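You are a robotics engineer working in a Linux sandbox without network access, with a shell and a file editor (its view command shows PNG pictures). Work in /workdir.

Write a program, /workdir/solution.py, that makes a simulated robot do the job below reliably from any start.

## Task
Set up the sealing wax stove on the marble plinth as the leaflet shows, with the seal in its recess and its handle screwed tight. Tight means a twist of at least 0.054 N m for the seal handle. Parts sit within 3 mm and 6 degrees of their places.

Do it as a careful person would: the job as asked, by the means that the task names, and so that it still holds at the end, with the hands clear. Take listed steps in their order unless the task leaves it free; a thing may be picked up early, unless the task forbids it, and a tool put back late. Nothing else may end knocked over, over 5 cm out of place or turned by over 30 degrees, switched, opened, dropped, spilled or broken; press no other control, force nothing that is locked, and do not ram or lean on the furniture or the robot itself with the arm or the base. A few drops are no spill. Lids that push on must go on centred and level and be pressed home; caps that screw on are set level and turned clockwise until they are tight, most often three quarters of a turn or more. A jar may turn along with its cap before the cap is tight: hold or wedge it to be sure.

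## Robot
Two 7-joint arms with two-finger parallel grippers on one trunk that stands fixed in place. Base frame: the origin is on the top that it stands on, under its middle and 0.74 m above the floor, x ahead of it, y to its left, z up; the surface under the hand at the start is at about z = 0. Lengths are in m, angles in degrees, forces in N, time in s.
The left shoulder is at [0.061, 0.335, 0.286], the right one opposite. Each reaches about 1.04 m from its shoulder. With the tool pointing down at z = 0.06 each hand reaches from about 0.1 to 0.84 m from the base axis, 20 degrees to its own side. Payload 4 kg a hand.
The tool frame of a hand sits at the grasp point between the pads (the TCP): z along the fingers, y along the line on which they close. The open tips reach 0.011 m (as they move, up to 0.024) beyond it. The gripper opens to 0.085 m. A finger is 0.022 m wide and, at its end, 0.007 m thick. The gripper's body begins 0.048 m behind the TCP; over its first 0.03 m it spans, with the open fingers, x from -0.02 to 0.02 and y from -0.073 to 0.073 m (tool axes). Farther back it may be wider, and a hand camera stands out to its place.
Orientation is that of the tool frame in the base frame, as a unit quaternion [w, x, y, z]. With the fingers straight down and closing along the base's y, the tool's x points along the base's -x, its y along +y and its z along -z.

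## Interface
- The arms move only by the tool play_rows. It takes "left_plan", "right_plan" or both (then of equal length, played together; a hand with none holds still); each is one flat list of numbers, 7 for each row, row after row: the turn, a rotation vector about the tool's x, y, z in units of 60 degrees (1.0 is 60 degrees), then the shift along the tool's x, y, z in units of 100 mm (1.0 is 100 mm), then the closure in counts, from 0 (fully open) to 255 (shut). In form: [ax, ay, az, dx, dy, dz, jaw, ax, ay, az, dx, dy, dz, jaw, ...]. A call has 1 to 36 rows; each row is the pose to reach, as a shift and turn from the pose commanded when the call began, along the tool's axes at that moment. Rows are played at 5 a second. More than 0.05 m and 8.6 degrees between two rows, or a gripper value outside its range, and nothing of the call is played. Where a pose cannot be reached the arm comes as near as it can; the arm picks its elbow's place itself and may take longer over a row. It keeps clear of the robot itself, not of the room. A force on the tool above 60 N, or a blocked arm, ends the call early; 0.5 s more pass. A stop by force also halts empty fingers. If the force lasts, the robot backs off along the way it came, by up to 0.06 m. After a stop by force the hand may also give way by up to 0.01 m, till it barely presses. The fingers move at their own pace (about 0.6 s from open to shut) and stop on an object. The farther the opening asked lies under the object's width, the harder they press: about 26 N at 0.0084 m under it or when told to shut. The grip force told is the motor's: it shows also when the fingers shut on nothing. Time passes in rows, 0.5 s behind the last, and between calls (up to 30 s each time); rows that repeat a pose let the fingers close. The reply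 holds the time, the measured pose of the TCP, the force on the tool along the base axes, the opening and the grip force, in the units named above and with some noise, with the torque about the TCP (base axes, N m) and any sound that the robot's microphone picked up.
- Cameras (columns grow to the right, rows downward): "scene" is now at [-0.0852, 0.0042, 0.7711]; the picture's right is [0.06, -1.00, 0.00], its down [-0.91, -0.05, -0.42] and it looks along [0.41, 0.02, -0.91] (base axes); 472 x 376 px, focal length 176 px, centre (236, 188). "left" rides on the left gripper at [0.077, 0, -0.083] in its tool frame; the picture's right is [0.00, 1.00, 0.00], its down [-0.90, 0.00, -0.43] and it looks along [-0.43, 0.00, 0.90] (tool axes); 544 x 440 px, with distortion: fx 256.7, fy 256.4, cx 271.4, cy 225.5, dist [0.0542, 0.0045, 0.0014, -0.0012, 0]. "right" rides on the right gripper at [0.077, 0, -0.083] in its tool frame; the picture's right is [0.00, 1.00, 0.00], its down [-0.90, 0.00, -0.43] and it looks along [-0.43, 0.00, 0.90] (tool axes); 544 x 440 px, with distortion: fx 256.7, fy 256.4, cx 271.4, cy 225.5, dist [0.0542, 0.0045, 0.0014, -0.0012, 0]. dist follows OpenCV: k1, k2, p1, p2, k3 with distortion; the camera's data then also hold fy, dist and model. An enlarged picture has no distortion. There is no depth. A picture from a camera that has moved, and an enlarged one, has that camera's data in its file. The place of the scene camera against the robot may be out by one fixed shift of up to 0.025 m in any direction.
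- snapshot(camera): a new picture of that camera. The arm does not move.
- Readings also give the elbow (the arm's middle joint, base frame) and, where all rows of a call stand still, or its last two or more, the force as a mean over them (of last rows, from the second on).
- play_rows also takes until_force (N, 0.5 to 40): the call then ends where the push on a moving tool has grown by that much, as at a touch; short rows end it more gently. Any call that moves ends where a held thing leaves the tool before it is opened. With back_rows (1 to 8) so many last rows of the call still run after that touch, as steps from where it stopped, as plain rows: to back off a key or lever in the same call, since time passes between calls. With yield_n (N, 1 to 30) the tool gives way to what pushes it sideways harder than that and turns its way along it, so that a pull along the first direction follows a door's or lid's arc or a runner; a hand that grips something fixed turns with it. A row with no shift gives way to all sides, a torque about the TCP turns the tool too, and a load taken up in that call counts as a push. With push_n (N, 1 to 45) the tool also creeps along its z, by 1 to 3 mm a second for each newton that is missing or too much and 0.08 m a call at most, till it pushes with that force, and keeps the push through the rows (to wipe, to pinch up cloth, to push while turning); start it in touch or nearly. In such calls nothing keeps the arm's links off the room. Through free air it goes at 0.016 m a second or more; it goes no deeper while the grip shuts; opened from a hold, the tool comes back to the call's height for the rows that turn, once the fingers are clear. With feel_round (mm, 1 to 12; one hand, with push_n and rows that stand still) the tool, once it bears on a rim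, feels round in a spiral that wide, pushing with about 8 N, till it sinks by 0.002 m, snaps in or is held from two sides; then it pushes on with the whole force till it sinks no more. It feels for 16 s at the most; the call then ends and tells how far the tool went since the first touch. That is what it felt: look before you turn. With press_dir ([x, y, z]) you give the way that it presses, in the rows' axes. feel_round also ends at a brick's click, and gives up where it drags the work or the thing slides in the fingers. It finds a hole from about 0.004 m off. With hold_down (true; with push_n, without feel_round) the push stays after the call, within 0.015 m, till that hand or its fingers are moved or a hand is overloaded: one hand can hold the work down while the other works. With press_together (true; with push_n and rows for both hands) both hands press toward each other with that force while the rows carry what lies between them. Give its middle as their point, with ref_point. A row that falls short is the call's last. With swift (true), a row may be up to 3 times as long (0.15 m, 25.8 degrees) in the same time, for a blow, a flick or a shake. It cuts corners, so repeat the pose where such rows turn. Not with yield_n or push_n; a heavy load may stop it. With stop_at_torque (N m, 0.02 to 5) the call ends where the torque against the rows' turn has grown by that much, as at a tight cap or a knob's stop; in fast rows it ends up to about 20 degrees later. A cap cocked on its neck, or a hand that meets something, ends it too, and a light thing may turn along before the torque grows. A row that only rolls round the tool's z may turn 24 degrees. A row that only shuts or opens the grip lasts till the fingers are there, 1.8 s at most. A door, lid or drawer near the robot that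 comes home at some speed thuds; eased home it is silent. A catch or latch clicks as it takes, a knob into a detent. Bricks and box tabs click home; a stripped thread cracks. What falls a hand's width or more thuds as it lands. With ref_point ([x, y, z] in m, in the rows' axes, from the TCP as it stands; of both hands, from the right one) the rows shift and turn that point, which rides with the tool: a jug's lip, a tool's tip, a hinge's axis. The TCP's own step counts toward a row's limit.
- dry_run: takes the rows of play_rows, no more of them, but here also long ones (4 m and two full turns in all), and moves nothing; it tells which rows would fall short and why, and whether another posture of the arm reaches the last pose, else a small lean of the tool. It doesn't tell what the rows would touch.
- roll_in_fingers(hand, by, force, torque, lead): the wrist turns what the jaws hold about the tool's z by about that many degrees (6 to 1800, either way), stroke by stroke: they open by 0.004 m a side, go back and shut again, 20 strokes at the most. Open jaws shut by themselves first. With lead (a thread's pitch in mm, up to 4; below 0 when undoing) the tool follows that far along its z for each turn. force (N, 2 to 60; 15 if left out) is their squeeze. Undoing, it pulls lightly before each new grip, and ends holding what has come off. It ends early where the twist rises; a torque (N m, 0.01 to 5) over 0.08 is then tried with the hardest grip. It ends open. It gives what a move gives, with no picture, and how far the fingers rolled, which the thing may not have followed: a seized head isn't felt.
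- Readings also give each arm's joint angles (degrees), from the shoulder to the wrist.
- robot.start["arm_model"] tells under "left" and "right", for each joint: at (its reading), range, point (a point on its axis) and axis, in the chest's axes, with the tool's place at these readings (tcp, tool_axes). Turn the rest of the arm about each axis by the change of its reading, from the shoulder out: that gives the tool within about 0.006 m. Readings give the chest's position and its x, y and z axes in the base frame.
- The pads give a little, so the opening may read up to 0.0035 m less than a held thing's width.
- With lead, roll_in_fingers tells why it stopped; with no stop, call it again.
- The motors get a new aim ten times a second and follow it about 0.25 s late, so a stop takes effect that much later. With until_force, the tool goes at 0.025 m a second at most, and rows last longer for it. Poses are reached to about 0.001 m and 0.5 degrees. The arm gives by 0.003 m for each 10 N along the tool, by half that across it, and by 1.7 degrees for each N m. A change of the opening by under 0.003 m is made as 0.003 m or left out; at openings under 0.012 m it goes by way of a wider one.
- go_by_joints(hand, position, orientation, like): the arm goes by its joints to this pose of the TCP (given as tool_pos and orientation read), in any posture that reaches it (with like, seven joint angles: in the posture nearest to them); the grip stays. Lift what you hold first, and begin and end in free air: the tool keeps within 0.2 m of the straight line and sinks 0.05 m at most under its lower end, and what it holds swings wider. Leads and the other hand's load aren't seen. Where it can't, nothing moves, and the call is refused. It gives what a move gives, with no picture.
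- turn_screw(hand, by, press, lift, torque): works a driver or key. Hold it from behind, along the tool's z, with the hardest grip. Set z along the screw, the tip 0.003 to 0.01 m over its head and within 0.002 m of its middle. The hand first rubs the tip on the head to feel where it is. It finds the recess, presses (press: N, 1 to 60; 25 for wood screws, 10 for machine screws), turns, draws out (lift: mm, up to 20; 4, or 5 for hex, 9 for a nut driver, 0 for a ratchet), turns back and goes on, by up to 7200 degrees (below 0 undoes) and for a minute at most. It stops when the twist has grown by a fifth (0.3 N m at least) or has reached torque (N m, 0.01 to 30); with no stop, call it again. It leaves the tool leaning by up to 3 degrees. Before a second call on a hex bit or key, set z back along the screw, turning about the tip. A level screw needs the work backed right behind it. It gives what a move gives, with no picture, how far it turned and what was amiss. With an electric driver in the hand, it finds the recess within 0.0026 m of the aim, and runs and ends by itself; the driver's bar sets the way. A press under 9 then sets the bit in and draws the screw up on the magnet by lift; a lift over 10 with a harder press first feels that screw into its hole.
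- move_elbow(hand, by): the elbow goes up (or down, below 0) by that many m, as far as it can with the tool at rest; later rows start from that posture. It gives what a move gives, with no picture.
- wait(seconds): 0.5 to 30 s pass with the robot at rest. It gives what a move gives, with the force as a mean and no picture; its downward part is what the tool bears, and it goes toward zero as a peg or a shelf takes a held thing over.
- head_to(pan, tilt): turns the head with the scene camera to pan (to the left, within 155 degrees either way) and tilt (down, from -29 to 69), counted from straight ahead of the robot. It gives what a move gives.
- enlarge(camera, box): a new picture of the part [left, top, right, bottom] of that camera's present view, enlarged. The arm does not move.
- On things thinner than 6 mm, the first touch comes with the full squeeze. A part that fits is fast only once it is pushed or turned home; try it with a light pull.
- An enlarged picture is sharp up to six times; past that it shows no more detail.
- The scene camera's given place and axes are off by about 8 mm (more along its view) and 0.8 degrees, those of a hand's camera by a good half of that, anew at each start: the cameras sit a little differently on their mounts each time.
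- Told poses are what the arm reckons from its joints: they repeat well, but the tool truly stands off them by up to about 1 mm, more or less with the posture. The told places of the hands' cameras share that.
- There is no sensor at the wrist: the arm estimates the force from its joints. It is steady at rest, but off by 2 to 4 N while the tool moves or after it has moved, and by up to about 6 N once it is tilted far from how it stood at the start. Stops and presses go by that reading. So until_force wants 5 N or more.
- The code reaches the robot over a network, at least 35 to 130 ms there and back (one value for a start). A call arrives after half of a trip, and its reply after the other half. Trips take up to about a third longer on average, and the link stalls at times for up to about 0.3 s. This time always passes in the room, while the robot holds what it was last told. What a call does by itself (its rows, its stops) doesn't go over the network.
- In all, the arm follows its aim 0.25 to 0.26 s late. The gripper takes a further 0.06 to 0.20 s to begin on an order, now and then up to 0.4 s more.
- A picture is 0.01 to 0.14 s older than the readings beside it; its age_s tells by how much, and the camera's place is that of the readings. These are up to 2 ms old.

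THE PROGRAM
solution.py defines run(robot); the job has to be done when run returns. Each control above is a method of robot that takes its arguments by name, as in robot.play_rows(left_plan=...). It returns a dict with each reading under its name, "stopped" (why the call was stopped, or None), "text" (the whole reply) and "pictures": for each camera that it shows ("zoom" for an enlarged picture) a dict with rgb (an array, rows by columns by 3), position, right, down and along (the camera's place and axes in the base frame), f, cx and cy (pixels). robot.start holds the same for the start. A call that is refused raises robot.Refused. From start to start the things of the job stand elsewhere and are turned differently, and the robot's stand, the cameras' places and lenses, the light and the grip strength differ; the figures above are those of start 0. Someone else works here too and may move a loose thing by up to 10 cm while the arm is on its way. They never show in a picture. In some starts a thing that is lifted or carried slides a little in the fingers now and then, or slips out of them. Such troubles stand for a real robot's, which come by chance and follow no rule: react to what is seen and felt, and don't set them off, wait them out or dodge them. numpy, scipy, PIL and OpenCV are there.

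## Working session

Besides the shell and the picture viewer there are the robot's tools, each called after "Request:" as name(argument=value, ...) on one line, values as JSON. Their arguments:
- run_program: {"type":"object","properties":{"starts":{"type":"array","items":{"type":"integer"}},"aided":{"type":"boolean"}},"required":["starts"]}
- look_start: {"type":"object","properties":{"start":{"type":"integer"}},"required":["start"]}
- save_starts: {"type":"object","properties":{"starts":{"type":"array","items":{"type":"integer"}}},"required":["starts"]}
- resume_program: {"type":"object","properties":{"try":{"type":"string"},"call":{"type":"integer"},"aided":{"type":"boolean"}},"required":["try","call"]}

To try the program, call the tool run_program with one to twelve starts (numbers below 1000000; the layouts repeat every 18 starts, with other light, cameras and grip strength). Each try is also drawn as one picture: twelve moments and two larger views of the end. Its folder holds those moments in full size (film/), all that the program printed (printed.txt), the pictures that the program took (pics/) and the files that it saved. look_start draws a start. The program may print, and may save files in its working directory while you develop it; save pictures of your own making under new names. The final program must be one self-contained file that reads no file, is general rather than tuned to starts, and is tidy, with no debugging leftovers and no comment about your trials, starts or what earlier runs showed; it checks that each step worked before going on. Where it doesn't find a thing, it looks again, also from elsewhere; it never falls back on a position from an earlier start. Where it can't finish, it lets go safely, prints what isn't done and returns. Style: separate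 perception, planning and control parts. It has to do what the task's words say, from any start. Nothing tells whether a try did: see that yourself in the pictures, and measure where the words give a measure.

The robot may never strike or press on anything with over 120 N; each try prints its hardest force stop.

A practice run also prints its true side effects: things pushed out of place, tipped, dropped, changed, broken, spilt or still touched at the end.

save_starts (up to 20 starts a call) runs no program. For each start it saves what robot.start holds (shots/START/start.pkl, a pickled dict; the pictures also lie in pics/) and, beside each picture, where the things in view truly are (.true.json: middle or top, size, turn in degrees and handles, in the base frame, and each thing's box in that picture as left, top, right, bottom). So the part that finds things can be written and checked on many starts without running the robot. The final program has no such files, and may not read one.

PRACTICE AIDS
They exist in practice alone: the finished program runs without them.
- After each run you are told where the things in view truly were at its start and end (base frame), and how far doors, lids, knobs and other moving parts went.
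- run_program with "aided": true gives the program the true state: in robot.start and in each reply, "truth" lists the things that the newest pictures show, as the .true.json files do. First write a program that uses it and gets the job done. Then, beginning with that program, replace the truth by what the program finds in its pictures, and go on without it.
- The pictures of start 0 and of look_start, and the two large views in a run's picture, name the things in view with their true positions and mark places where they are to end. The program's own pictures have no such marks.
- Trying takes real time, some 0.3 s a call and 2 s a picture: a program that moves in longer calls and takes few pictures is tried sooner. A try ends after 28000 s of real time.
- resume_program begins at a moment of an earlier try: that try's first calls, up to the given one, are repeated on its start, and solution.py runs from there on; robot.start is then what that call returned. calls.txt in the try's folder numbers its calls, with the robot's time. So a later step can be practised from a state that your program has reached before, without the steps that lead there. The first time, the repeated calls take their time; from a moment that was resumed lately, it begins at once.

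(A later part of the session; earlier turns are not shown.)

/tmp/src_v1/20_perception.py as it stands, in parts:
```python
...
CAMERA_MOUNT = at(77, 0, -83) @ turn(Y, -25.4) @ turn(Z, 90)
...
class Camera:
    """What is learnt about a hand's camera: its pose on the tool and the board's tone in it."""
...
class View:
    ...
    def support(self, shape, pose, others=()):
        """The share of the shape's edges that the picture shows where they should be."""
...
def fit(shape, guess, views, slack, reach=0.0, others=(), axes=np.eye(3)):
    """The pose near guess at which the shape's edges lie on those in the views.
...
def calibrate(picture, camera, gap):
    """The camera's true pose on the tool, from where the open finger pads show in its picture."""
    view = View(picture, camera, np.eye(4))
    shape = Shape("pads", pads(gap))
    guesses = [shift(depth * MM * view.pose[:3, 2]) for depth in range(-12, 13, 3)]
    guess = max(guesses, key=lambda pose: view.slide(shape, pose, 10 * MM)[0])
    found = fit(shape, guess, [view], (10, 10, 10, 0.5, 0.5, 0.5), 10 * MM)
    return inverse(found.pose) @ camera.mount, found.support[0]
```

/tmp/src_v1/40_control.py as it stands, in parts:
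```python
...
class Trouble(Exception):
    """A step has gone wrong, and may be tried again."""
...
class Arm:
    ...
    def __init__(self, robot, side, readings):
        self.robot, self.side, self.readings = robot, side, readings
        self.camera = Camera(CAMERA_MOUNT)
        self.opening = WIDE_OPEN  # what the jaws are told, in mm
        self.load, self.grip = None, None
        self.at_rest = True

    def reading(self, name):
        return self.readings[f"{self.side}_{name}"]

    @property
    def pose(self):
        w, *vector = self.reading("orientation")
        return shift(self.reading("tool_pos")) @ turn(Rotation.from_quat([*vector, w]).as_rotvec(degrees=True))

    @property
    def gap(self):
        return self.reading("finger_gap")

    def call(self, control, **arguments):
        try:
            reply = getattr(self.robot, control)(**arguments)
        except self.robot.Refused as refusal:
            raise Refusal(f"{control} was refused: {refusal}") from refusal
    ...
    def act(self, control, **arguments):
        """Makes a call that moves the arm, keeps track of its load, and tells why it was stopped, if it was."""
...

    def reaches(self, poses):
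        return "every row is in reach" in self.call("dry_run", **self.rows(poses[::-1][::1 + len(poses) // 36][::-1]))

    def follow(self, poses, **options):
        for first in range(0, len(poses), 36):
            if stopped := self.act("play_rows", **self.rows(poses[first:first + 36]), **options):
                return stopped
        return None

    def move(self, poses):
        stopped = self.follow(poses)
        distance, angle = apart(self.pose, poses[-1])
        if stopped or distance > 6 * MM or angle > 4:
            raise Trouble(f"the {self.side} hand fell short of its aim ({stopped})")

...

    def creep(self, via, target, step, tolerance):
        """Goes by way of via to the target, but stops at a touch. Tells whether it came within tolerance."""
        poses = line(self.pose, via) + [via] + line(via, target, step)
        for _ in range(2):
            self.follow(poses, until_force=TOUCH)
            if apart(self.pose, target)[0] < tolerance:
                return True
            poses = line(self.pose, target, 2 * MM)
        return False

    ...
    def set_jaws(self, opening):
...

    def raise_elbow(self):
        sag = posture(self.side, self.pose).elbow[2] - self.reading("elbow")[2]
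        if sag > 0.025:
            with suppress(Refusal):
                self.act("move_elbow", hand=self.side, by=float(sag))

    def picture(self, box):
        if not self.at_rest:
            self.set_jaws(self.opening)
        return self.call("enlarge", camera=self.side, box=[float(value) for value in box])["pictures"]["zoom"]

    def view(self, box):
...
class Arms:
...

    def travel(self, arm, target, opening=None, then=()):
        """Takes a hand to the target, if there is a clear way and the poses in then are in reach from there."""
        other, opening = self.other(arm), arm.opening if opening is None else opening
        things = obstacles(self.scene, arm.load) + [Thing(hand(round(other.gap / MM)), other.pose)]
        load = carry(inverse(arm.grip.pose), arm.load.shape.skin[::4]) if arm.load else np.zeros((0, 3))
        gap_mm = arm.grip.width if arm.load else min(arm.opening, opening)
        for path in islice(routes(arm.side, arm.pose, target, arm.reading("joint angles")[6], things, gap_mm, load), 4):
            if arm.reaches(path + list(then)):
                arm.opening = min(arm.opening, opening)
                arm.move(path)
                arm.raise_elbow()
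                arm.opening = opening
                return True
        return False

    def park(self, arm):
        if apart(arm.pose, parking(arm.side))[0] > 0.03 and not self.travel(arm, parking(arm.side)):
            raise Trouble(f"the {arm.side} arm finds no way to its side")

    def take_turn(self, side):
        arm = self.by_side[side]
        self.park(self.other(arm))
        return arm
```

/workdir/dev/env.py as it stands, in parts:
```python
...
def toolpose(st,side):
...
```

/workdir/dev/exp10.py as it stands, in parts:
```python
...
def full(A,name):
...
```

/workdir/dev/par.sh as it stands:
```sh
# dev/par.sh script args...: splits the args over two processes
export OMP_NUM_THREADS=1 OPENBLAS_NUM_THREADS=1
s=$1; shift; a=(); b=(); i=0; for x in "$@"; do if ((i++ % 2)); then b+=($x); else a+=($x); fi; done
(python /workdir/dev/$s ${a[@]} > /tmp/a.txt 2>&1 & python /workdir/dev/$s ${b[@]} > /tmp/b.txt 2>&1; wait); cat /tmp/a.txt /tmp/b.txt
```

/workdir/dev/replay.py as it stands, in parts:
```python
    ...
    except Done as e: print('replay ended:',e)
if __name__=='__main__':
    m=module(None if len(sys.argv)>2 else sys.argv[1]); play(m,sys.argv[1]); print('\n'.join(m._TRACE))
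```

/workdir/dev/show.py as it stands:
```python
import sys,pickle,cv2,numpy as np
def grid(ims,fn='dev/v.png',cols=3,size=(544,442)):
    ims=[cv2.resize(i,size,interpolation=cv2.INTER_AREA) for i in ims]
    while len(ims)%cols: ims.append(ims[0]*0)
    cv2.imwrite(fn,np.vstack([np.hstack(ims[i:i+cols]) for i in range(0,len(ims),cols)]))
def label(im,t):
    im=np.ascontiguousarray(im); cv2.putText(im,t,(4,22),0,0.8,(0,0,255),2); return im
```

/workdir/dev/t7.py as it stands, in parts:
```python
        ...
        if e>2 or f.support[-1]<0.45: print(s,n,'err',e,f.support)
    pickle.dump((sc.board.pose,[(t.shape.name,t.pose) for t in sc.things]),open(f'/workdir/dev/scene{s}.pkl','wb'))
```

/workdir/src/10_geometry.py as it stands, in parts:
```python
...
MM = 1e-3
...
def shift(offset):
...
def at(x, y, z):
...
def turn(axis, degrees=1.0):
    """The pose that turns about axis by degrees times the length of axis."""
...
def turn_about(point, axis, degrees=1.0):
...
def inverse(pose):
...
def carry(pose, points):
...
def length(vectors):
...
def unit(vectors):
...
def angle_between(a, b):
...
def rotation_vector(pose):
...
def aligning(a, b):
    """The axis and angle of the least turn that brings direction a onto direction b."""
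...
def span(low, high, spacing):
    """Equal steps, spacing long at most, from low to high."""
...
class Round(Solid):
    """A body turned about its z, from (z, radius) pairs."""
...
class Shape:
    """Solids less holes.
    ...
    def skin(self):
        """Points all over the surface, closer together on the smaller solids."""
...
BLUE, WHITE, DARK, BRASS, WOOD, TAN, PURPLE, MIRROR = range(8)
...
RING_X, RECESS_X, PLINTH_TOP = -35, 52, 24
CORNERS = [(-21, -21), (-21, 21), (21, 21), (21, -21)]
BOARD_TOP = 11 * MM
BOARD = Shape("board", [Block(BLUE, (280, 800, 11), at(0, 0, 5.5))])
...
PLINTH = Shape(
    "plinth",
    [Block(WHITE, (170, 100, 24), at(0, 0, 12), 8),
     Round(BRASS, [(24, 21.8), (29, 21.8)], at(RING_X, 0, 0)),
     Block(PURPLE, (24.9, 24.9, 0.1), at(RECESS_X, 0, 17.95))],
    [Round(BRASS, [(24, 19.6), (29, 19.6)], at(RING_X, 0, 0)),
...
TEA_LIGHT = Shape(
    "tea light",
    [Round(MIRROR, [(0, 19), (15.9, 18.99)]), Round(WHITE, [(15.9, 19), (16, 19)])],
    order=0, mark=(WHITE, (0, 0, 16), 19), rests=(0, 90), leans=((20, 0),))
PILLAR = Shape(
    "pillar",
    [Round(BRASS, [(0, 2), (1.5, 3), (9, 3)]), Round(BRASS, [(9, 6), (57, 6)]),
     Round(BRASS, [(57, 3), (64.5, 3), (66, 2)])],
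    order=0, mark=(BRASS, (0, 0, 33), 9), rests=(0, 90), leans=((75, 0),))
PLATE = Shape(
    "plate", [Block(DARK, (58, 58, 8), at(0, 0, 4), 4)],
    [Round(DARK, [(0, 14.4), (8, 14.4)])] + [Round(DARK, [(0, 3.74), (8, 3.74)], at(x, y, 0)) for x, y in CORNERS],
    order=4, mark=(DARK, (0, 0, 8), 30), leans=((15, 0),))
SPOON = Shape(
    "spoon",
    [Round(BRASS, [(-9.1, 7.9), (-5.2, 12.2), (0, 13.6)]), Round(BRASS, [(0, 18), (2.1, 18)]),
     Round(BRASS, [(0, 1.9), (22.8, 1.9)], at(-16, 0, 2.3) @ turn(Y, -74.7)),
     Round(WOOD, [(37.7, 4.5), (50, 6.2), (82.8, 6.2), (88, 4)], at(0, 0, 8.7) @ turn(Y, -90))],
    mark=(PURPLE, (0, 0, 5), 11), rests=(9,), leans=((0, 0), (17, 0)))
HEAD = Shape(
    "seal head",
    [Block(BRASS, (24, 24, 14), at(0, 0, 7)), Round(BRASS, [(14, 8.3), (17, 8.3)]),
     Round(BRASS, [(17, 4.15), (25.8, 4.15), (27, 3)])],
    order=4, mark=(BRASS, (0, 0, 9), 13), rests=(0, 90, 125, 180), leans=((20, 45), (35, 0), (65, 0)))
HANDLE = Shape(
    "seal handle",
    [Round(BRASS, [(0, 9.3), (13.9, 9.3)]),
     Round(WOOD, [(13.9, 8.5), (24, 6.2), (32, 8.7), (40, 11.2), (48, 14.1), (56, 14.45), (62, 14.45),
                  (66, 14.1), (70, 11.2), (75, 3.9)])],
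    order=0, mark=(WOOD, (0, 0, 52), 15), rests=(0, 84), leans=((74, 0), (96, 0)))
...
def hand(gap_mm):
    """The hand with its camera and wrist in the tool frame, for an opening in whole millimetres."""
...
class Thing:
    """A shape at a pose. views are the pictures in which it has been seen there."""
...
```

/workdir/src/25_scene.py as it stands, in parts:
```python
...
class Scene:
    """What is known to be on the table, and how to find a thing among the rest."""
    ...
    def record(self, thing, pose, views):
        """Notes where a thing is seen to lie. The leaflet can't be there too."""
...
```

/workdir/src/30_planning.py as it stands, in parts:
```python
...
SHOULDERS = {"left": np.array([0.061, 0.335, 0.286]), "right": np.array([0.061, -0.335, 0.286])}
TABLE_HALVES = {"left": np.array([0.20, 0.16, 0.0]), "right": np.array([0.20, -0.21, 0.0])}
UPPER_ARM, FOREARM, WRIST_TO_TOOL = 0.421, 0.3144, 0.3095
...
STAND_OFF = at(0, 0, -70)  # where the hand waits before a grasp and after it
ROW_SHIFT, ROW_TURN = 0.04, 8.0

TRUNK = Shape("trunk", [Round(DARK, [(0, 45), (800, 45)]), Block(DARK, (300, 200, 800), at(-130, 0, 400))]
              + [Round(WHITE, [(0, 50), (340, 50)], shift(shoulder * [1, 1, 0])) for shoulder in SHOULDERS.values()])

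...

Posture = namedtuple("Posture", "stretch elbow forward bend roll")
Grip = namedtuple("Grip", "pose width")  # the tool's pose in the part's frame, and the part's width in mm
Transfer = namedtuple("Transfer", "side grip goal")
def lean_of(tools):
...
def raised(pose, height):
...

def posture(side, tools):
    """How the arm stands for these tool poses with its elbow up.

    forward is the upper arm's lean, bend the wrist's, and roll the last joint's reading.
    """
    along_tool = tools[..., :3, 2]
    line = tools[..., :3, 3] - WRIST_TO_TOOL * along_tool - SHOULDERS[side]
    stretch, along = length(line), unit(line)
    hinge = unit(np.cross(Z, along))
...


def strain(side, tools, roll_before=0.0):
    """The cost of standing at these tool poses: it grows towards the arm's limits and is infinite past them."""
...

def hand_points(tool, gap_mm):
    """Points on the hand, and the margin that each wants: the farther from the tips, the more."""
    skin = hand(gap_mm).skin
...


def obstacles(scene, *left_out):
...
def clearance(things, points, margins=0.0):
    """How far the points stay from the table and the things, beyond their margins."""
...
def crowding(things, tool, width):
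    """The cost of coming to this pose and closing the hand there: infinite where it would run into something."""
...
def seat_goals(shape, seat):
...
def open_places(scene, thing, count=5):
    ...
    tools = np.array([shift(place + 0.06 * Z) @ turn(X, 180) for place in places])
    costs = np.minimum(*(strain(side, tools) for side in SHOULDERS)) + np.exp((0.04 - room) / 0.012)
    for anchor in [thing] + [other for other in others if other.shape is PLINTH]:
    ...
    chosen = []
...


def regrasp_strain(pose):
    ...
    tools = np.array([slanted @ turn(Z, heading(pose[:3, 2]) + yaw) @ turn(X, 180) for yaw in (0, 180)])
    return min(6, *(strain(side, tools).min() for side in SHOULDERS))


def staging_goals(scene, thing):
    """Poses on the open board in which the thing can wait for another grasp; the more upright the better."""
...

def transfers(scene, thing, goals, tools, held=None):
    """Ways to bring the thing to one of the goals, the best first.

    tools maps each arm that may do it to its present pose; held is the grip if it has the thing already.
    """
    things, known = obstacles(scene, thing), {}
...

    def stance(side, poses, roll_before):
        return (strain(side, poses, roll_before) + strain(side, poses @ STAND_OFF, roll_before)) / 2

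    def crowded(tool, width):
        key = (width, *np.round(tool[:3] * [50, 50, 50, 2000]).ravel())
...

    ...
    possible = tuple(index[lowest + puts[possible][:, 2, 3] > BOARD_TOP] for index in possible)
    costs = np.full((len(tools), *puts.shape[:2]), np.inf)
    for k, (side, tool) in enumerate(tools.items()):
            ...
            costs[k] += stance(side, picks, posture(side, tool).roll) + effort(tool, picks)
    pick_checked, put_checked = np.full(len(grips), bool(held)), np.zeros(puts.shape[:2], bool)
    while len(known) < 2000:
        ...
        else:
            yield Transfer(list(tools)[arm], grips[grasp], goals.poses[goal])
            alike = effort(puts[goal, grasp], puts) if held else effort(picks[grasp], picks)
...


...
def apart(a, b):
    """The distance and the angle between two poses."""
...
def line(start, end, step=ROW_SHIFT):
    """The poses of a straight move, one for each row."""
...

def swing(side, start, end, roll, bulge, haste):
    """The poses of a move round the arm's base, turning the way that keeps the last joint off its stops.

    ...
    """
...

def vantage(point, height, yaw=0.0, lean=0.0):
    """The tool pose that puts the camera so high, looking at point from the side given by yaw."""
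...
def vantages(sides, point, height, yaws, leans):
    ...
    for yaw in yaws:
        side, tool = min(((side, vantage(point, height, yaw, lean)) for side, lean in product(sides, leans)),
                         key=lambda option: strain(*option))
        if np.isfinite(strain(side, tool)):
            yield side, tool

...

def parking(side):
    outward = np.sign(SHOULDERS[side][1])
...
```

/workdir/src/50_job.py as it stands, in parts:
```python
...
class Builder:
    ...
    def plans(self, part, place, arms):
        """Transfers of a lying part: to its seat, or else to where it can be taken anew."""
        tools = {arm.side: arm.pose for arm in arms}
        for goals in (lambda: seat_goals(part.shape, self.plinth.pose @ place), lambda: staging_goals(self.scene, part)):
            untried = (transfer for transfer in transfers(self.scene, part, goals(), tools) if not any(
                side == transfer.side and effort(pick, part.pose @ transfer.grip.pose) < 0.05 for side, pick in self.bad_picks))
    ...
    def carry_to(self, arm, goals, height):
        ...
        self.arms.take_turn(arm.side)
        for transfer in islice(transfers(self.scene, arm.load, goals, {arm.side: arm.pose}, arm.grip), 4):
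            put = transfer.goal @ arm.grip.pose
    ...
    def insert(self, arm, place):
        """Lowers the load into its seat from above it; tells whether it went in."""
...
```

```bash
cd /workdir && cp -r src /tmp/src_v2 && python - <<'E'
import re
p='src/20_perception.py'; s=open(p).read()
old=s[s.index('    guesses = [shift(depth * MM * view.pose[:3, 2])'):]
new='''    guesses = [shift(depth * MM * view.pose[:3, 2]) for depth in range(-16, 17, 4)]
    found = max((fit(shape, guess, [view], (10, 10, 10, 0.5, 0.5, 0.5), 10 * MM) for guess in guesses),
                key=lambda found: found.support[0])
    return inverse(found.pose) @ camera.mount, found.support[0]
'''
s=s.replace(old,new); open(p,'w').write(s)

p='src/30_planning.py'; s=open(p).read()
s=s.replace('''ROW_SHIFT, ROW_TURN = 0.04, 8.0
''','''ROW_SHIFT, ROW_TURN = 0.04, 8.0
SWIVELS = (0, -25, 25, -50, 50)  # of the elbow from its highest place, about the line from shoulder to wrist
LINK_RADIUS = 0.048
''')
s=s.replace('''Posture = namedtuple("Posture", "stretch elbow forward bend roll")
''','''Posture = namedtuple("Posture", "joints cost")
Stance = namedtuple("Stance", "points axes tool")  # where the joints and the tool are
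''')
a=s.index('def posture(side, tools):'); b=s.index('def hand_points(')
s=s[:a]+'''def angle_about(axis, a, b):
    return np.degrees(np.arctan2((np.cross(a, b) * axis).sum(-1), (a * b).sum(-1)))


def posture(side, tools, swivel):
    """Rough joint angles for these tool poses, and a cost that grows towards the arm's limits, to infinity."""
    pointing, shoulder = tools[..., :3, 2], SHOULDERS[side]
    to_wrist = tools[..., :3, 3] - WRIST_TO_TOOL * pointing - shoulder
    stretch, along = length(to_wrist)[..., None], unit(to_wrist)
    hinge = unit(np.cross(Z, along))
    outward = np.cos(np.radians(swivel)) * np.cross(along, hinge) + np.sin(np.radians(swivel)) * hinge
    cosine = np.clip((UPPER_ARM ** 2 - FOREARM ** 2 + stretch ** 2) / (2 * stretch * UPPER_ARM), -1, 1)
    upper = cosine * along + np.sqrt(1 - cosine ** 2) * outward
    fore = unit(to_wrist - UPPER_ARM * upper)
    elbow_axis, wrist_axis = np.cross(outward, along), unit(np.cross(fore, pointing))
    shoulder_axis = unit(np.cross(Z, upper))
    shoulder_axis *= np.where((shoulder_axis * elbow_axis).sum(-1) < 0, -1, 1)[..., None]
    sense = np.sign(shoulder[1])
    joints = [sense * angle_about(Z, shoulder_axis, Y), angle_about(shoulder_axis, Z, upper),
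              sense * angle_about(upper, shoulder_axis, elbow_axis), angle_between(upper, fore),
              sense * angle_about(fore, elbow_axis, wrist_axis), angle_between(fore, pointing),
              sense * angle_about(pointing, wrist_axis, -tools[..., :3, 1])]
    from_mast = np.min([length((shoulder + share * UPPER_ARM * upper)[..., :2]) for share in (0.6, 0.8, 1)]
                       + [length((shoulder + to_wrist - share * FOREARM * fore)[..., :2]) for share in (0, 0.5)], 0)
    cost = (lean_of(tools) / 40) ** 2 + (swivel / 60) ** 2
    for value, easy, limit in ((abs(joints[0]), 110, 168), (joints[1], 10, -15), (abs(joints[2]), 45, 120),
                               (joints[3], 135, 143), (joints[3], 84, 36), (abs(joints[4]), 60, 160),
                               (joints[5], 90, 112), (joints[5], 35, 12), (abs(joints[6]), 105, 168),
                               (from_mast, 0.16, 0.11)):
        share = np.maximum((value - easy) / (limit - easy), 0)
        cost += np.where(share > 1, np.inf, 2 * share ** 2)
    return Posture(np.stack(joints, -1), cost)


def easiest(side, tools, *nearby):
    """The posture for each tool pose whose swivel does best for it and the nearby poses together."""
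    postures = [[posture(side, poses, swivel) for poses in (tools, *nearby)] for swivel in SWIVELS]
    joints = np.array([row[0].joints for row in postures])
    costs = np.array([[each.cost for each in row] for row in postures]).mean(1)
    return Posture(np.take_along_axis(joints, costs.argmin(0)[None, ..., None], 0)[0], costs.min(0))


def journey(before, after):
    """A rough cost of moving an arm between two sets of joint angles."""
    return abs(after - before).max(-1) / 200


class Chain:
    """An arm's joints, as the robot describes them."""

    def __init__(self, model, chest):
        self.angles, self.limits = np.array(model["at"]), np.array(model["range"])
        self.points, self.axes = np.add(model["point"], chest), unit(np.array(model["axis"]))
        self.tool = shift(np.add(model["tcp"], chest)) @ turn(rotation_vector(np.transpose(model["tool_axes"])))

    def stance(self, joints):
        pose, points, axes = np.eye(4), [], []
        for point, axis, change in zip(self.points, self.axes, joints - self.angles):
            points.append(carry(pose, point))
            axes.append(pose[:3, :3] @ axis)
            pose = pose @ turn_about(point, axis, change)
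        return Stance(np.array(points), np.array(axes), pose @ self.tool)

    def solve(self, target, joints):
        """The joint angles near these that bring the tool to the target; None if there are none."""
        for _ in range(12):
            points, axes, tool = self.stance(joints)
            error = np.r_[(target - tool)[:3, 3], 0.3 * np.radians(rotation_vector(target @ inverse(tool)))]
            if length(error) < 0.02 * MM:
                return joints if (abs(joints - self.limits.mean(1)) < np.ptp(self.limits, axis=1) / 2).all() else None
            slopes = np.c_[np.cross(axes, tool[:3, 3] - points), 0.3 * axes]
            joints = joints + np.degrees(slopes @ np.linalg.solve(slopes.T @ slopes + 1e-4 * np.eye(6), error))
        return None

    def spine(self, joints):
        """Points along the middle of the upper arm and the forearm."""
        shoulder, elbow, wrist = self.stance(joints).points[[1, 3, 5]]
        return np.vstack([np.linspace(shoulder, elbow, 9)[3:], np.linspace(elbow, wrist, 7)[1:]])

    def links(self, joints):
        """The upper arm and the forearm, as things in another arm's way."""
        corners = self.stance(joints).points[[1, 3, 5]]
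        for start, end in zip(corners, corners[1:]):
            radius, reach = LINK_RADIUS / MM, length(end - start) / MM
            link = Shape("link", [Round(WHITE, [(-radius, radius), (reach + radius, radius)])])
            yield Thing(link, shift(start) @ turn(*aligning(Z, end - start)))


'''+s[b:]
s=s.replace("costs = np.minimum(*(strain(side, tools) for side in SHOULDERS))","costs = np.minimum(*(easiest(side, tools).cost for side in SHOULDERS))")
s=s.replace("min(6, *(strain(side, tools).min() for side in SHOULDERS))","min(6, *(easiest(side, tools).cost.min() for side in SHOULDERS))")
s=s.replace('''def transfers(scene, thing, goals, tools, held=None):
    """Ways to bring the thing to one of the goals, the best first.

    tools maps each arm that may do it to its present pose; held is the grip if it has the thing already.
''','''def transfers(scene, thing, goals, arms, held=None):
    """Ways to bring the thing to one of the goals, the best first.

    arms maps each side that may do it to its joint angles; held is the grip if it has the thing already.
''')
s=s.replace('''    def stance(side, poses, roll_before):
        return (strain(side, poses, roll_before) + strain(side, poses @ STAND_OFF, roll_before)) / 2

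''','')
a=s.index('    costs = np.full((len(tools), *puts.shape[:2]), np.inf)'); b=s.index('    pick_checked, put_checked')
s=s[:a]+'''    costs = np.full((len(arms), *puts.shape[:2]), np.inf)
    for k, (side, joints) in enumerate(arms.items()):
        pick, put = (easiest(side, tools, tools @ STAND_OFF) for tools in (picks, puts[possible]))
        costs[k][possible] = put.cost + journey(pick.joints[possible[1]], put.joints)
        costs[k] += goals.costs[:, None] + grip_costs
        if not held:
            costs[k] += pick.cost + 2 * journey(joints, pick.joints)
'''+s[b:]
s=s.replace("Transfer(list(tools)[arm]","Transfer(list(arms)[arm]")
a=s.index('def swing(side'); b=s.index('def vantage(')
s=s[:a]+'''def route(chain, here, start, ends, things, gap_mm, load, headroom):
    """The joint angles to go by, up, across and down, on a low way that keeps the arm and its load clear.

    here are the joint angles at the start pose, ends those to choose from, and load points in the tool's frame.
    """
    points, margins = (column[::3] for column in hand_points(np.eye(4), gap_mm))
    points, margins = np.vstack([points, load]), np.r_[margins, np.zeros(len(load))]

    def room(joints):
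        return min(clearance(things, carry(chain.stance(joints).tool, points), margins),
                   clearance(things, chain.spine(joints), LINK_RADIUS))

    def above(joints, tool, height):
        return chain.solve(raised(tool, height - tool[2, 3]), joints) if height > tool[2, 3] + MM else joints

    for end in ends:
        target = chain.stance(end).tool
        low, high = sorted([start[2, 3], target[2, 3]])
        for height in low + np.arange(headroom, 0.25, 0.025):
            first, last = above(here, start, height), above(end, target, height)
            if first is None or last is None:
                break
            wanted = min(20 * MM, room(first) - MM, room(last) - MM) if height > high + 0.05 else 20 * MM
            change = last - first
            if wanted > 0 and all(room(first + share * change) > wanted for share in span(0, 1, 3 / length(change))):
                hops = [first + share * change for share in span(0, 1, 75 / abs(change[:6]).max())[1:]]
                return [first] * (first is not here) + hops + [end] * (last is not end)
    return None


def end_postures(chain, side, here, target, then):
    """Joint angles at the target, the best first, from which the poses in then are in reach as well."""
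    options = [posture(side, np.array([target, *then]), swivel) for swivel in SWIVELS]
    for cost, joints in sorted(((cost.mean() + journey(here, joints[0]), joints[0]) for joints, cost in options),
                               key=lambda option: option[0]):
        if np.isfinite(cost) and (joints := chain.solve(target, joints)) is not None:
            yield joints


'''+s[b:]
s=s.replace('''        side, tool = min(((side, vantage(point, height, yaw, lean)) for side, lean in product(sides, leans)),
                         key=lambda option: strain(*option))
        if np.isfinite(strain(side, tool)):
''','''        side, tool = min(((side, vantage(point, height, yaw, lean)) for side, lean in product(sides, leans)),
                         key=lambda option: easiest(*option).cost)
        if np.isfinite(easiest(side, tool).cost):
''')
a=s.index('def parking(side)')
s=s[:a]+'''def parking(side, joints):
    """Where an arm waits at its side of the table, turned so that it gets there soon."""
    place = shift([0.30, 0.58 * np.sign(SHOULDERS[side][1]), 0.22])
    tools = np.array([place @ turn(Z, yaw) @ turn(X, 180) for yaw in range(0, 360, 30)])
    postures = easiest(side, tools)
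    return tools[(postures.cost + journey(joints, postures.joints)).argmin()]
'''
open(p,'w').write(s)

p='src/40_control.py'; s=open(p).read()
s=s.replace('''        self.camera = Camera(CAMERA_MOUNT)
''','''        self.chain = Chain(readings["arm_model"][side], readings["chest position"])
        self.camera = Camera(CAMERA_MOUNT)
''')
s=s.replace('''    @property
    def gap(self):''','''    @property
    def joints(self):
        return np.array(self.reading("joint angles"))

    @property
    def gap(self):''')
a=s.index('    def reaches(self'); b=s.index('    def follow(')
s=s[:a]+s[b:]
a=s.index('    def move(self, poses)'); b=s.index('    def creep(')
s=s[:a]+'''    def check_arrival(self, target, stopped):
        distance, angle = apart(self.pose, target)
        if stopped or distance > 6 * MM or angle > 4:
            raise Trouble(f"the {self.side} hand fell short of its aim ({stopped})")

    def move_to(self, target):
        self.check_arrival(target, self.follow(line(self.pose, target)))

    def move_joints(self, joints):
        target = self.chain.stance(joints).tool
        orientation = np.roll(Rotation.from_matrix(target[:3, :3]).as_quat(), 1)
        self.check_arrival(target, self.act("go_by_joints", hand=self.side, position=target[:3, 3].tolist(),
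                                            orientation=orientation.tolist(), like=joints.tolist()))

'''+s[b:]
a=s.index('    def raise_elbow('); b=s.index('    def picture(')
s=s[:a]+s[b:]
a=s.index('    def travel(self'); b=s.index('    def take_turn(')
s=s[:a]+'''    def travel(self, arm, target, opening=None, then=()):
        """Takes a hand to the target, if there is a clear way and the poses in then are in reach from there."""
        other, opening = self.other(arm), arm.opening if opening is None else opening
        things = obstacles(self.scene, arm.load) + [Thing(hand(round(other.gap / MM)), other.pose)]
        things += other.chain.links(other.joints)
        load = carry(inverse(arm.grip.pose), arm.load.shape.skin[::4]) if arm.load else np.zeros((0, 3))
        gap_mm = arm.grip.width if arm.load else min(arm.opening, opening)
        for headroom in (0, 0.08, 0.16):
            ends = end_postures(arm.chain, arm.side, arm.joints, target, then)
            way = route(arm.chain, arm.joints, arm.pose, ends, things, gap_mm, load, headroom)
            if way is None:
                break
            if opening < arm.opening:
                arm.set_jaws(opening)
            with suppress(Refusal):
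                for joints in way:
                    arm.move_joints(joints)
                arm.opening = opening
                return True
        return False

    def park(self, arm):
        target = parking(arm.side, arm.joints)
        if apart(arm.pose, target)[0] > 0.03 and not self.travel(arm, target):
            raise Trouble(f"the {arm.side} arm finds no way to its side")

'''+s[b:]
open(p,'w').write(s)

p='src/50_job.py'; s=open(p).read()
s=s.replace("tools = {arm.side: arm.pose for arm in arms}","joints = {arm.side: arm.joints for arm in arms}").replace("part, goals(), tools)","part, goals(), joints)")
s=s.replace("{arm.side: arm.pose}, arm.grip)","{arm.side: arm.joints}, arm.grip)")
open(p,'w').write(s)
E
cat > /tmp/k.py <<'E'
import sys; sys.path.insert(0,'/workdir/dev')
from env import *
start,log=pickle.load(open('/workdir/runs/015_start31/log.pkl','rb'))
for side in SHOULDERS:
    ch=Chain(start['arm_model'][side],start['chest position']); E=[];D=[]
    for n,kw,r in log[::3]:
        if isinstance(r,str) or side+'_joint angles' not in r: continue
        q=np.array(r[side+'_joint angles']); T=toolpose(r,side); st=ch.stance(q); E.append(apart(st.tool,T))
        best=min((posture(side,T,sw).joints for sw in range(-180,180,2)),key=lambda j:abs(j-q).max())
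        q2=ch.solve(T,best)
        if not D or abs(D[-1]-q).max()>20: D.append(q); print(side,q.round(),(best-q).round(),None if q2 is None else (q2-best).round())
    print(np.max(E,0)*[1000,1])
E
python /tmp/k.py
```

```text
left [-22.  19. -38.  93.  12.  73. 162.] [-0. -1. -1.  1. -0. -0. -1.] [-0.  1.  0. -1.  1.  0.  1.]
left [ 15.  13. -13.  83.  -0.  90. -27.] [ 0. -0. -1.  0. -0. -0. -1.] [-1.  0.  0. -0.  0.  0.  1.]
left [-33.  11.  16. 112.  -4.  58.  21.] [ 2.  0.  2.  0. -0. -0. -0.] [-1.  0.  0. -0. -0.  0.  1.]
left [ 57.  35. -36. 110.  39.  51.  36.] [ 1. -1.  1.  0. -1.  0.  0.] [-0.  1.  0. -0.  0. -0.  0.]
left [  9.  63.  -9. 140.  76. -62.  47.] [-38.  32. -58.   0.  76.  79. -70.] [-0.  1.  2. -1.  1. -1.  1.]
left [  78.   29.   22.  110.  165.  -44. -122.] [ -59.   23.  -98.   -1. -109.  112.  112.] [ 1.  1.  1. -1.  1. -0.  0.]
left [  80.   44.   36.   83.  152.  -62. -138.] [ -46.    6.  -87.   -2. -112.  129.  129.] [ 0.  1.  0. -0.  0. -0.  0.]
left [ 22.  42. -52. 134. 132.  15. -62.] [ 0. -1. -1.  1. -1. -0. -0.] [-0.  1.  1. -1.  1.  0.  1.]
left [ -1.  64. -58. 130. 177.   2. -90.] [ -0.  -1.  -1.   1. -12.   0.  10.] [-0.  1.  1. -1.  1. -0.  1.]
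left [ 19.  61. -50. 125. 152.   9. -78.] [ 0. -1. -0.  1. -1. -0. -0.] [-0.  1.  1. -1.  1.  0.  1.]
left [ 25.  50. -20.  90. 164. -76. 144.] [  -0.   -0.   -1.    0. -180.  151. -181.] [-0.  0.  0. -0.  0.  0.  1.]
left [ 68.  20.  10. 114. 175. -46. 137.] [   1.    1.    0.   -1. -180.   92. -180.] [-1. -1.  0.  1.  0. -0.  1.]
left [  96.   67.   92.   80.  113.  -96. -175.] [ -36.  -27.  -92.   -2. -113.  159.  134.] [-1. -0. -0.  1.  0. -0.  0.]
left [ 68.  42.  14.  80. 170. -59.  97.] [   0.    1.   -0.   -1. -180.  119. -180.] [-0. -1.  0.  1.  0. -0.  1.]
left [ 86.  49.  49.  82. 143. -66.   2.] [ -46.   -2.  -87.   -2. -111.  129.  128.] [-0.  1.  0. -0.  0. -0.  0.]
left [  -4.   14.   53.  113.  167.  -59. -148.] [  79.  -51.   36.   -0. -128.  132.  117.] [-2. -1.  0.  1.  1. -0.  2.]
[0.93 0.21]
right [ 27.   9.  11.  88.  -4.  90. -16.] [-1.  0. -2. -0.  0. -0. -1.] [-1. -0.  0.  0.  0.  0.  1.]
right [-15.  12.  38. 112.  -9.  59.  27.] [ 2.  1.  1. -0. -1. -0. -0.] [-0. -1.  0.  0.  0.  0.  1.]
right [53. 31. -3. 94. 16. 76. 27.] [ 0.  0. -0. -1. -0.  0. -1.] [-1. -0.  0.  1.  0. -0.  0.]
right [-18.  12.  35. 112.  -9.  58.  27.] [-2.  0. -3. -0.  1. -0. -2.] [-0. -0.  0.  0.  0.  0.  1.]
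[0.79 0.15]
```

```bash
cd /workdir && python - <<'E'
p='src/30_planning.py'; s=open(p).read()
old=s[s.index("            change = last - first\n"):s.index("    return None\n\n\ndef end_postures")]
new='''            if wanted > 0 and all(room(joints) > wanted for joints in stages(first, last, 2.5)):
                hops = np.linspace(first, last, 2 + int(abs(last - first)[:6].max() / LONGEST_HOP))[1:]
                return [first] * (first is not here) + list(hops) + [end] * (last is not end)
'''
s=s.replace(old,new)
s=s.replace('''def route(chain, here''','''def stages(first, last, step):
    """Joint angles from first to last, in steps that move the hand about as much as step degrees at the shoulder."""
    return np.linspace(first, last, 2 + int(length((last - first) * [1, 1, 1, 1, 0.6, 0.6, 0.25]) / step))


def route(chain, here''')
s=s.replace("LINK_RADIUS = 0.048\n","LINK_RADIUS, LONGEST_HOP = 0.048, 75\n")
open(p,'w').write(s)
E
cat > dev/t8.py <<'E'
from env import *
SH={v.name:v for v in vars(S).values() if isinstance(v,Shape)}
START,_=pickle.load(open('/workdir/runs/015_start31/log.pkl','rb'))
CH={s:Chain(START['arm_model'][s],START['chest position']) for s in SHOULDERS}
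def load_scene(s):
    b,th=pickle.load(open(f'/workdir/dev/scene{s}.pkl','rb')); sc=Scene(); sc.board=Thing(BOARD,b); [sc.record(Thing(SH[n],p),p,[]) for n,p in th]; return sc
def seats(P):
    return [(TEA_LIGHT,P@at(RING_X,0,24))]+[(PILLAR,P@at(RING_X+x,y,15)) for x,y in CORNERS]+[(PLATE,P@at(RING_X,0,72)),(SPOON,P@at(RING_X,0,80)),(HEAD,P@at(RECESS_X,0,18)),(HANDLE,P@at(RECESS_X,0,41))]
def iq(q): return str(np.round(q).astype(int).tolist()).replace(' ','')
def go(sc,Q,side,T,gap,th=None,grip=None,then=()):
    o='left' if side=='right' else 'right'; ch=CH[side]
    things=obstacles(sc,th)+[Thing(hand(40),CH[o].stance(Q[o]).tool)]+list(CH[o].links(Q[o]))
    load=carry(inverse(grip.pose),th.shape.skin[::4]) if th else np.zeros((0,3))
    t0=time.time(); way=route(ch,Q[side],ch.stance(Q[side]).tool,end_postures(ch,side,Q[side],T,then),things,gap,load,0)
    if way is None: return 'NOWAY',0
    t=sum(0.7+abs(b-a).max()/19.5 for a,b in zip([Q[side]]+way,way)); Q[side]=way[-1]
    return f"{len(way)}h{t:.0f}s z{max(ch.stance(q).tool[2,3] for q in way):.2f}"+(f' cpu{time.time()-t0:.1f}' if time.time()-t0>1 else ''),t
if __name__=='__main__':
  for s in [int(a) for a in sys.argv[1:]]:
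    sc=load_scene(s); P=[t for t in sc.things if t.shape is PLINTH][0].pose; done=[]; total=0; sides=''
    Q={side:CH[side].solve(T:=vantage(TABLE_HALVES[side],0.43,lean=7),easiest(side,T).joints) for side in SHOULDERS}
    print(s)
    for shape,seat in seats(P):
        th=[t for t in sc.things if t.shape is shape and t not in done][0]; done.append(th)
        for k in range(4):
            t0=time.time(); tr=next(transfers(sc,th,seat_goals(shape,seat),Q),None); kind='seat'
            if tr is None: tr=next(transfers(sc,th,staging_goals(sc,th),Q),None); kind='stage'
            if tr is None: print('   ',shape.name,'NO PLAN',time.time()-t0); break
            pick,put=th.pose@tr.grip.pose,tr.goal@tr.grip.pose; t1=time.time(); side=tr.side; o='left' if side=='right' else 'right'; sides+=side[0]
            O=obstacles(sc,th); c=[crowding(O,T,tr.grip.width) for T in (pick,put)]; R=[]
            pk=parking(o,Q[o])
            if apart(CH[o].stance(Q[o]).tool,pk)[0]>0.03: R.append(go(sc,Q,o,pk,40))
            R.append(go(sc,Q,side,pick@STAND_OFF,tr.grip.width+9,then=[pick]))
            q1=CH[side].solve(pick,Q[side]); Q[side]=CH[side].solve(raised(pick,0.045),Q[side])
            R.append(go(sc,Q,side,raised(put,0.035),tr.grip.width,th,tr.grip,then=[put]))
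            q2=CH[side].solve(put,Q[side]); Q[side]=CH[side].solve(put@STAND_OFF,Q[side]); total+=sum(r[1] for r in R)
            odd=kind!='seat' or max(c)>0.9 or max(easiest(side,T).cost for T in (pick,put))>0.9 or any('NOWAY' in r[0] or 'cpu' in r[0] or r[1]>11 for r in R) or t1-t0>1.5
            if odd: print(f"   {shape.name[-6:]:6} {kind} t{angle_between(th.pose[:3,2],Z):.0f}>{angle_between(tr.goal[:3,2],Z):.0f} {side[0]} w{tr.grip.width} l{lean_of(pick):.0f}{iq(q1)} l{lean_of(put):.0f}{iq(q2)} c{np.array(c).round(1)} {[r[0] for r in R]} {t1-t0:.1f}s")
            th.pose=tr.goal
            if kind=='seat': break
            ax,ti=aligning(th.pose[:3,2],Z)
            if ti<40: th.pose=turn_about(th.middle,ax,ti)@th.pose; th.pose=raised(th.pose,BOARD_TOP-th.bottom)
    print('   total',round(total),sides)
E
bash dev/par.sh t8.py 0 1 2 3 5 6 7 10 11 12 13 14
```

```text
0
   handle stage t84>0 r w29 l30[25,50,-34,115,6,42,127] l54[2,48,0,128,-53,57,-5] c[0.1 0. ] ['2h6s z0.22', '1h5s z0.09', '1h8s z0.11'] 1.4s
   total 116 rrllllrlrr
2
    light seat t0>0 r w38 l0[60,50,-32,91,33,49,26] l0[34,30,0,120,0,30,56] c[0.  0.2] ['1h4s z0.22', '2h4s z0.14', '3h5s z0.14'] 1.5s
   l head seat t0>0 r w24 l10[57,29,-2,136,-10,24,-19] l10[35,29,0,126,-6,34,-16] c[0.  1.1] ['1h2s z0.11', '1h2s z0.10'] 0.9s
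   handle stage t83>0 r w29 l40[-16,46,0,118,-1,56,0] l43[14,52,-33,106,-13,53,131] c[0.1 0. ] ['1h3s z0.09', '3h10s z0.16'] 1.1s
   total 87 rrrrrrrrrr
5
    light seat t0>0 l w38 l0[56,39,0,106,0,35,28] l0[56,49,0,77,0,54,2] c[0.  0.2] ['1h4s z0.22', '1h3s z0.11', '1h2s z0.10'] 2.9s
   l head seat t0>0 l w24 l10[75,55,0,72,-11,48,-117] l10[59,48,0,82,-10,56,-54] c[0.3 1.1] ['1h4s z0.22', '3h11s z0.22', '3h6s z0.15'] 0.3s
AttributeError: 'NoneType' object has no attribute 'rint'

The above exception was the direct cause of the following exception:

Traceback (most recent call last):
  File "/workdir/dev/t8.py", line 38, in <module>
    if odd: print(f"   {shape.name[-6:]:6} {kind} t{angle_between(th.pose[:3,2],Z):.0f}>{angle_between(tr.goal[:3,2],Z):.0f} {side[0]} w{tr.grip.width} l{lean_of(pick):.0f}{iq(q1)} l{lean_of(put):.0f}{iq(q2)} c{np.array(c).round(1)} {[r[0] for r in R]} {t1-t0:.1f}s")
                                                                                                                                                                                                         ~~^^^^
  File "/workdir/dev/t8.py", line 9, in iq
    def iq(q): return str(np.round(q).astype(int).tolist()).replace(' ','')
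                          ~~~~~~~~^^^
TypeError: loop of ufunc does not support argument 0 of type NoneType which has no callable rint method
1
    light seat t0>0 r w38 l0[68,36,0,115,0,29,43] l0[44,30,0,121,0,29,58] c[0.  0.2] ['1h4s z0.22', '1h4s z0.11', '1h2s z0.10'] 2.7s
   handle stage t84>0 r w29 l33[-3,44,37,132,-45,56,-133] l54[3,51,0,110,-21,72,-8] c[1.4 0. ] ['3h8s z0.22', '1h3s z0.10', '1h7s z0.11'] 1.6s
   total 119 rrrrllrlrl
3
    light seat t0>0 l w38 l0[44,46,0,90,0,44,19] l0[58,48,0,80,0,52,31] c[0.  0.2] ['1h4s z0.22', '1h3s z0.11', '1h1s z0.10'] 2.3s
   handle stage t85>0 r w29 l40[-56,64,-55,133,41,53,114] l45[32,47,0,106,-47,61,-28] c[0.1 0. ] ['2h7s z0.22', '1h4s z0.08', '4h12s z0.18'] 1.3s
   total 107 llllllrlrr
6
    light seat t0>0 l w38 l0[41,43,0,98,0,40,22] l0[56,42,0,93,0,45,34] c[0.  0.2] ['1h4s z0.22', '1h3s z0.11', '1h1s z0.10'] 2.3s
   l head stage t35>0 r w24 l12[74,34,2,126,13,31,-63] l33[44,49,0,96,-28,60,-30] c[0.  0.1] ['2h3s z0.13', '3h4s z0.10'] 0.5s
   handle stage t85>0 r w29 l40[1,46,-8,140,-50,32,1] l45[9,51,-35,111,-29,38,127] c[0.3 0. ] ['3h5s z0.16', '3h11s z0.18'] 1.3s
   total 105 llllllrrrrr
10
    light seat t0>0 l w38 l0[27,35,0,118,0,27,36] l0[60,45,0,85,0,49,5] c[0.  0.2] ['1h4s z0.22', '1h4s z0.11', '1h2s z0.10'] 2.3s
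   l head seat t0>0 l w24 l10[64,61,-28,63,36,55,-45] l10[58,49,0,79,9,44,-44] c[0.  1.1] ['2h6s z0.22', '4h10s z0.25', '3h4s z0.11'] 0.5s
   handle stage t96>84 l w29 l18[74,61,-1,60,-20,55,-38] l27[50,45,0,103,-16,57,15] c[0.6 0.3] ['3h4s z0.15', '3h6s z0.15'] 1.2s
   handle stage t84>0 r w29 l30[63,52,-31,100,46,69,8] l54[-2,70,-55,99,5,58,114] c[0.1 0. ] ['2h6s z0.22', '3h8s z0.17', '3h8s z0.16'] 1.0s
   total 128 llllllrllrr
12
    light seat t0>0 l w38 l0[-2,41,-38,118,44,36,-3] l0[66,49,0,77,0,54,-2] c[0.  0.2] ['1h4s z0.22', '1h3s z0.11', '3h6s z0.11'] 2.4s
   spoon  seat t9>0 r w12 l10[-42,36,-43,141,62,36,-15] l19[23,20,0,129,-18,47,-28] c[0.1 0. ] ['2h7s z0.22', '1h4s z0.11', '4h9s z0.16'] 0.0s
   l head seat t2>0 r w24 l10[40,38,-40,134,48,35,-45] l11[13,33,0,117,-9,40,-25] c[0.  1.1] ['2h5s z0.15', '3h7s z0.18'] 0.9s
   handle stage t83>84 l w19 l20[74,53,-1,82,-24,33,-115] l19[29,42,-9,106,-24,33,-74] c[0.4 0.2] ['1h4s z0.22', '3h11s z0.20', 'NOWAY'] 1.4s
   handle stage t84>0 l w29 l30[69,54,1,80,25,66,-142] l54[18,52,0,104,-63,62,-26] c[0.3 0. ] ['3h6s z0.13', '4h9s z0.14'] 1.0s
   total 131 llllllrrllr
14
    light seat t0>0 r w38 l0[62,59,-29,68,28,60,-57] l0[51,31,0,117,0,32,-20] c[0.  0.2] ['1h4s z0.22', '1h3s z0.11', '1h3s z0.10'] 1.6s
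   spoon  stage t18>0 r w12 l20[-4,44,-36,122,89,35,65] l38[50,50,-1,97,-56,46,-49] c[0.4 0. ] ['2h6s z0.22', '1h4s z0.10', '4h14s z0.20'] 0.2s
   handle stage t76>0 r w29 l40[11,45,-2,127,-15,48,-5] l36[30,53,-33,92,-16,42,103] c[0.2 0. ] ['2h6s z0.22', '1h4s z0.09', '3h9s z0.21'] 1.2s
   total 138 rrllllrrlrr
```

```bash
cd /workdir && sed -i 's/^def iq(q): return /def iq(q): return None if q is None else /' dev/t8.py && bash dev/par.sh t8.py 5 7 11 13 | cut -c1-220
```

```text
5
    light seat t0>0 l w38 l0[56,39,0,106,0,35,28] l0[56,49,0,77,0,54,2] c[0.  0.2] ['1h4s z0.22', '1h3s z0.11', '1h2s z0.10'] 2.8s
   l head seat t0>0 l w24 l10[75,55,0,72,-11,48,-117] l10[59,48,0,82,-10,56,-54] c[0.3 1.1] ['1h4s z0.22', '3h11s z0.22', '3h6s z0.15'] 0.3s
   handle stage t84>0 l w29 l25[109,50,16,92,15,48,-81] l63None c[1.  0.2] ['NOWAY', 'NOWAY'] 1.4s
Traceback (most recent call last):
  File "/workdir/dev/t8.py", line 26, in <module>
    t0=time.time(); tr=next(transfers(sc,th,seat_goals(shape,seat),Q),None); kind='seat'
                       ~~~~^^^^^^^^^^^^^^^^^^^^^^^^^^^^^^^^^^^^^^^^^^^^^^^^
  File "/workdir/src/30_planning.py", line 274, in transfers
    costs[k] += pick.cost + 2 * journey(joints, pick.joints)
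                                ~~~~~~~^^^^^^^^^^^^^^^^^^^^^
  File "/workdir/src/30_planning.py", line 93, in journey
    return abs(after - before).max(-1) / 200
               ~~~~~~^~~~~~~~
TypeError: unsupported operand type(s) for -: 'float' and 'NoneType'
7
    light seat t0>0 r w38 l0[69,39,0,106,0,35,-63] l0[40,28,0,126,0,26,-35] c[0.  0.2] ['1h4s z0.22', '1h3s z0.11', '1h2s z0.10'] 2.4s
   spoon  seat t2>0 r w12 l0[-27,39,-40,124,46,34,39] l2[43,24,0,115,-1,39,23] c[1. 0.] ['2h7s z0.22', '1h3s z0.12', '4h8s z0.17'] 0.1s
   l head stage t34>0 l w24 l23[77,47,-1,94,-6,16,-104] l38[26,44,-1,120,-51,46,-20] c[0.  0.1] ['2h6s z0.22', '3h10s z0.18', '3h7s z0.20'] 1.5s
   handle stage t84>0 l w29 l33[63,58,-30,84,82,30,-107] l53[31,56,0,91,-27,82,-18] c[0.3 0. ] ['3h7s z0.20', '4h9s z0.29'] 1.1s
   total 131 rrrrllrllll
13
    light seat t0>0 r w38 l0[43,44,0,95,0,41,23] l0[30,34,0,112,0,35,10] c[0.  0.2] ['1h4s z0.22', '1h3s z0.11', '1h2s z0.10'] 1.8s
   l head stage t93>30 l w24 l10[56,44,-36,112,51,46,28] l53[-3,73,-53,99,7,53,114] c[0.1 0.1] ['1h4s z0.22', '4h9s z0.28', '3h6s z0.12'] 0.9s
   handle stage t84>0 r w29 l33[49,50,-33,115,32,61,132] l54[32,56,0,91,-35,79,-23] c[0.5 0. ] ['2h7s z0.22', '2h6s z0.14', '1h9s z0.11'] 1.7s
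   total 130 rrrrllrllrr
```

```bash
cd /workdir && cat > /tmp/k.py <<'E'
import sys; sys.path.insert(0,'/workdir/dev')
from t8 import *
import t8
sc=load_scene(5); th=[t for t in sc.things if t.shape is HANDLE][0]; print(th.middle, th.pose[:3,2])
Q={'left':np.array([59,48,0,82,-10,56,-54.]),'right':CH['right'].solve(T:=parking('right',np.zeros(7)),easiest('right',T).joints)}
Q['left']=CH['left'].solve(raised(CH['left'].stance(Q['left']).tool,0.07),Q['left'])
for tr in islice(transfers(sc,th,staging_goals(sc,th),Q),6):
    pick=th.pose@tr.grip.pose; side=tr.side; ch=CH[side]; o='left' if side=='right' else 'right'
    print(side,pick[:3,3],pick[:3,2],easiest(side,pick))
    for e in end_postures(ch,side,Q[side],pick@STAND_OFF,[pick]):
        pts,m=hand_points(ch.stance(e).tool,38)
        print('  ',iq(e),'trunk hand',round(clearance([Thing(TRUNK,np.eye(4))],pts,m),3),'spine',round(clearance([Thing(TRUNK,np.eye(4))],ch.spine(e),LINK_RADIUS),3),'other',round(clearance(list(CH[o].links(Q[o])),ch.spine(e),LINK_RADIUS),3))
    print(go(sc,dict(Q),side,pick@STAND_OFF,38,then=[pick]))
E
python /tmp/k.py
```

```text
[ 0.13 -0.17  0.01] [-0.91  0.39  0.11]
left [ 0.1  -0.16  0.03] [ 0.41  0.07 -0.91] Posture(joints=array([  68.77,   64.84,  -57.7 ,   90.01,   71.62,   83.68, -119.31]), cost=np.float64(1.7879103948071877))
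   [134,58,62,89,-27,62,-46] trunk hand 0.016 spine -0.13 other 0.099
   [72,61,-60,86,67,89,-117] trunk hand 0.016 spine -0.017 other 0.099
('NOWAY', 0)
left [ 0.11 -0.16  0.03] [-0. -0. -1.] Posture(joints=array([ 63.74,  49.65, -33.46,  95.82,  35.94,  45.72, -90.4 ]), cost=np.float64(0.17361111111931843))
   [62,44,-37,93,31,54,-86] trunk hand 0.041 spine 0.039 other 0.099
   [50,56,-64,93,54,67,-104] trunk hand 0.041 spine 0.042 other 0.099
('1h3s z0.10', np.float64(2.760666793670649))
left [ 0.12 -0.16  0.03] [-0.31  0.14 -0.94] Posture(joints=array([ 74.02,  52.52,  -0.  ,  81.59, -17.76,  60.11, -39.82]), cost=np.float64(0.28753206616883825))
   [72,48,0,77,-16,70,-41] trunk hand 0.054 spine 0.04 other 0.119
   [56,52,-32,76,9,68,-60] trunk hand 0.054 spine 0.041 other 0.119
   [45,62,-59,75,33,74,-77] trunk hand 0.054 spine 0.046 other 0.119
('1h1s z0.10', np.float64(1.4439625178785924))
left [ 0.11 -0.15  0.03] [-0.25 -0.17 -0.95] Posture(joints=array([ 73.35,  42.97,   0.  , 104.8 , -34.27,  31.38, -21.02]), cost=np.float64(0.2667930485102349))
   [70,35,0,105,-28,40,-26] trunk hand 0.07 spine 0.039 other 0.199
   [45,41,-39,104,13,37,-62] trunk hand 0.07 spine 0.038 other 0.199
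   [32,55,-66,103,47,47,-91] trunk hand 0.07 spine 0.04 other 0.199
('1h2s z0.10', np.float64(2.213851451134124))
right [ 0.11 -0.15  0.03] [-0.09 -0.24 -0.97] Posture(joints=array([ 72.08,  31.95,  -0.  , 139.85,  -2.44,  23.09, -91.35]), cost=np.float64(1.4115698308487645))
   [71,20,0,134,-1,41,-92] trunk hand 0.044 spine 0.047 other 0.063
   [32,30,-53,133,28,47,-127] trunk hand 0.044 spine 0.04 other 0.033
   [21,48,-78,132,45,61,-153] trunk hand 0.044 spine 0.037 other -0.011
('NOWAY', 0)
left [ 0.11 -0.16  0.03] [-0.21  0.36 -0.91] Posture(joints=array([ 66.82,  62.92, -28.3 ,  65.03,  14.84,  79.41, -69.19]), cost=np.float64(0.868986086640877))
   [67,62,-28,55,14,90,-67] trunk hand 0.006 spine 0.044 other 0.034
   [78,58,0,56,-7,90,-54] trunk hand 0.006 spine 0.038 other 0.033
   [60,69,-55,54,35,96,-79] trunk hand 0.006 spine 0.044 other 0.034
('3h5s z0.20', np.float64(4.778624158455892))
```

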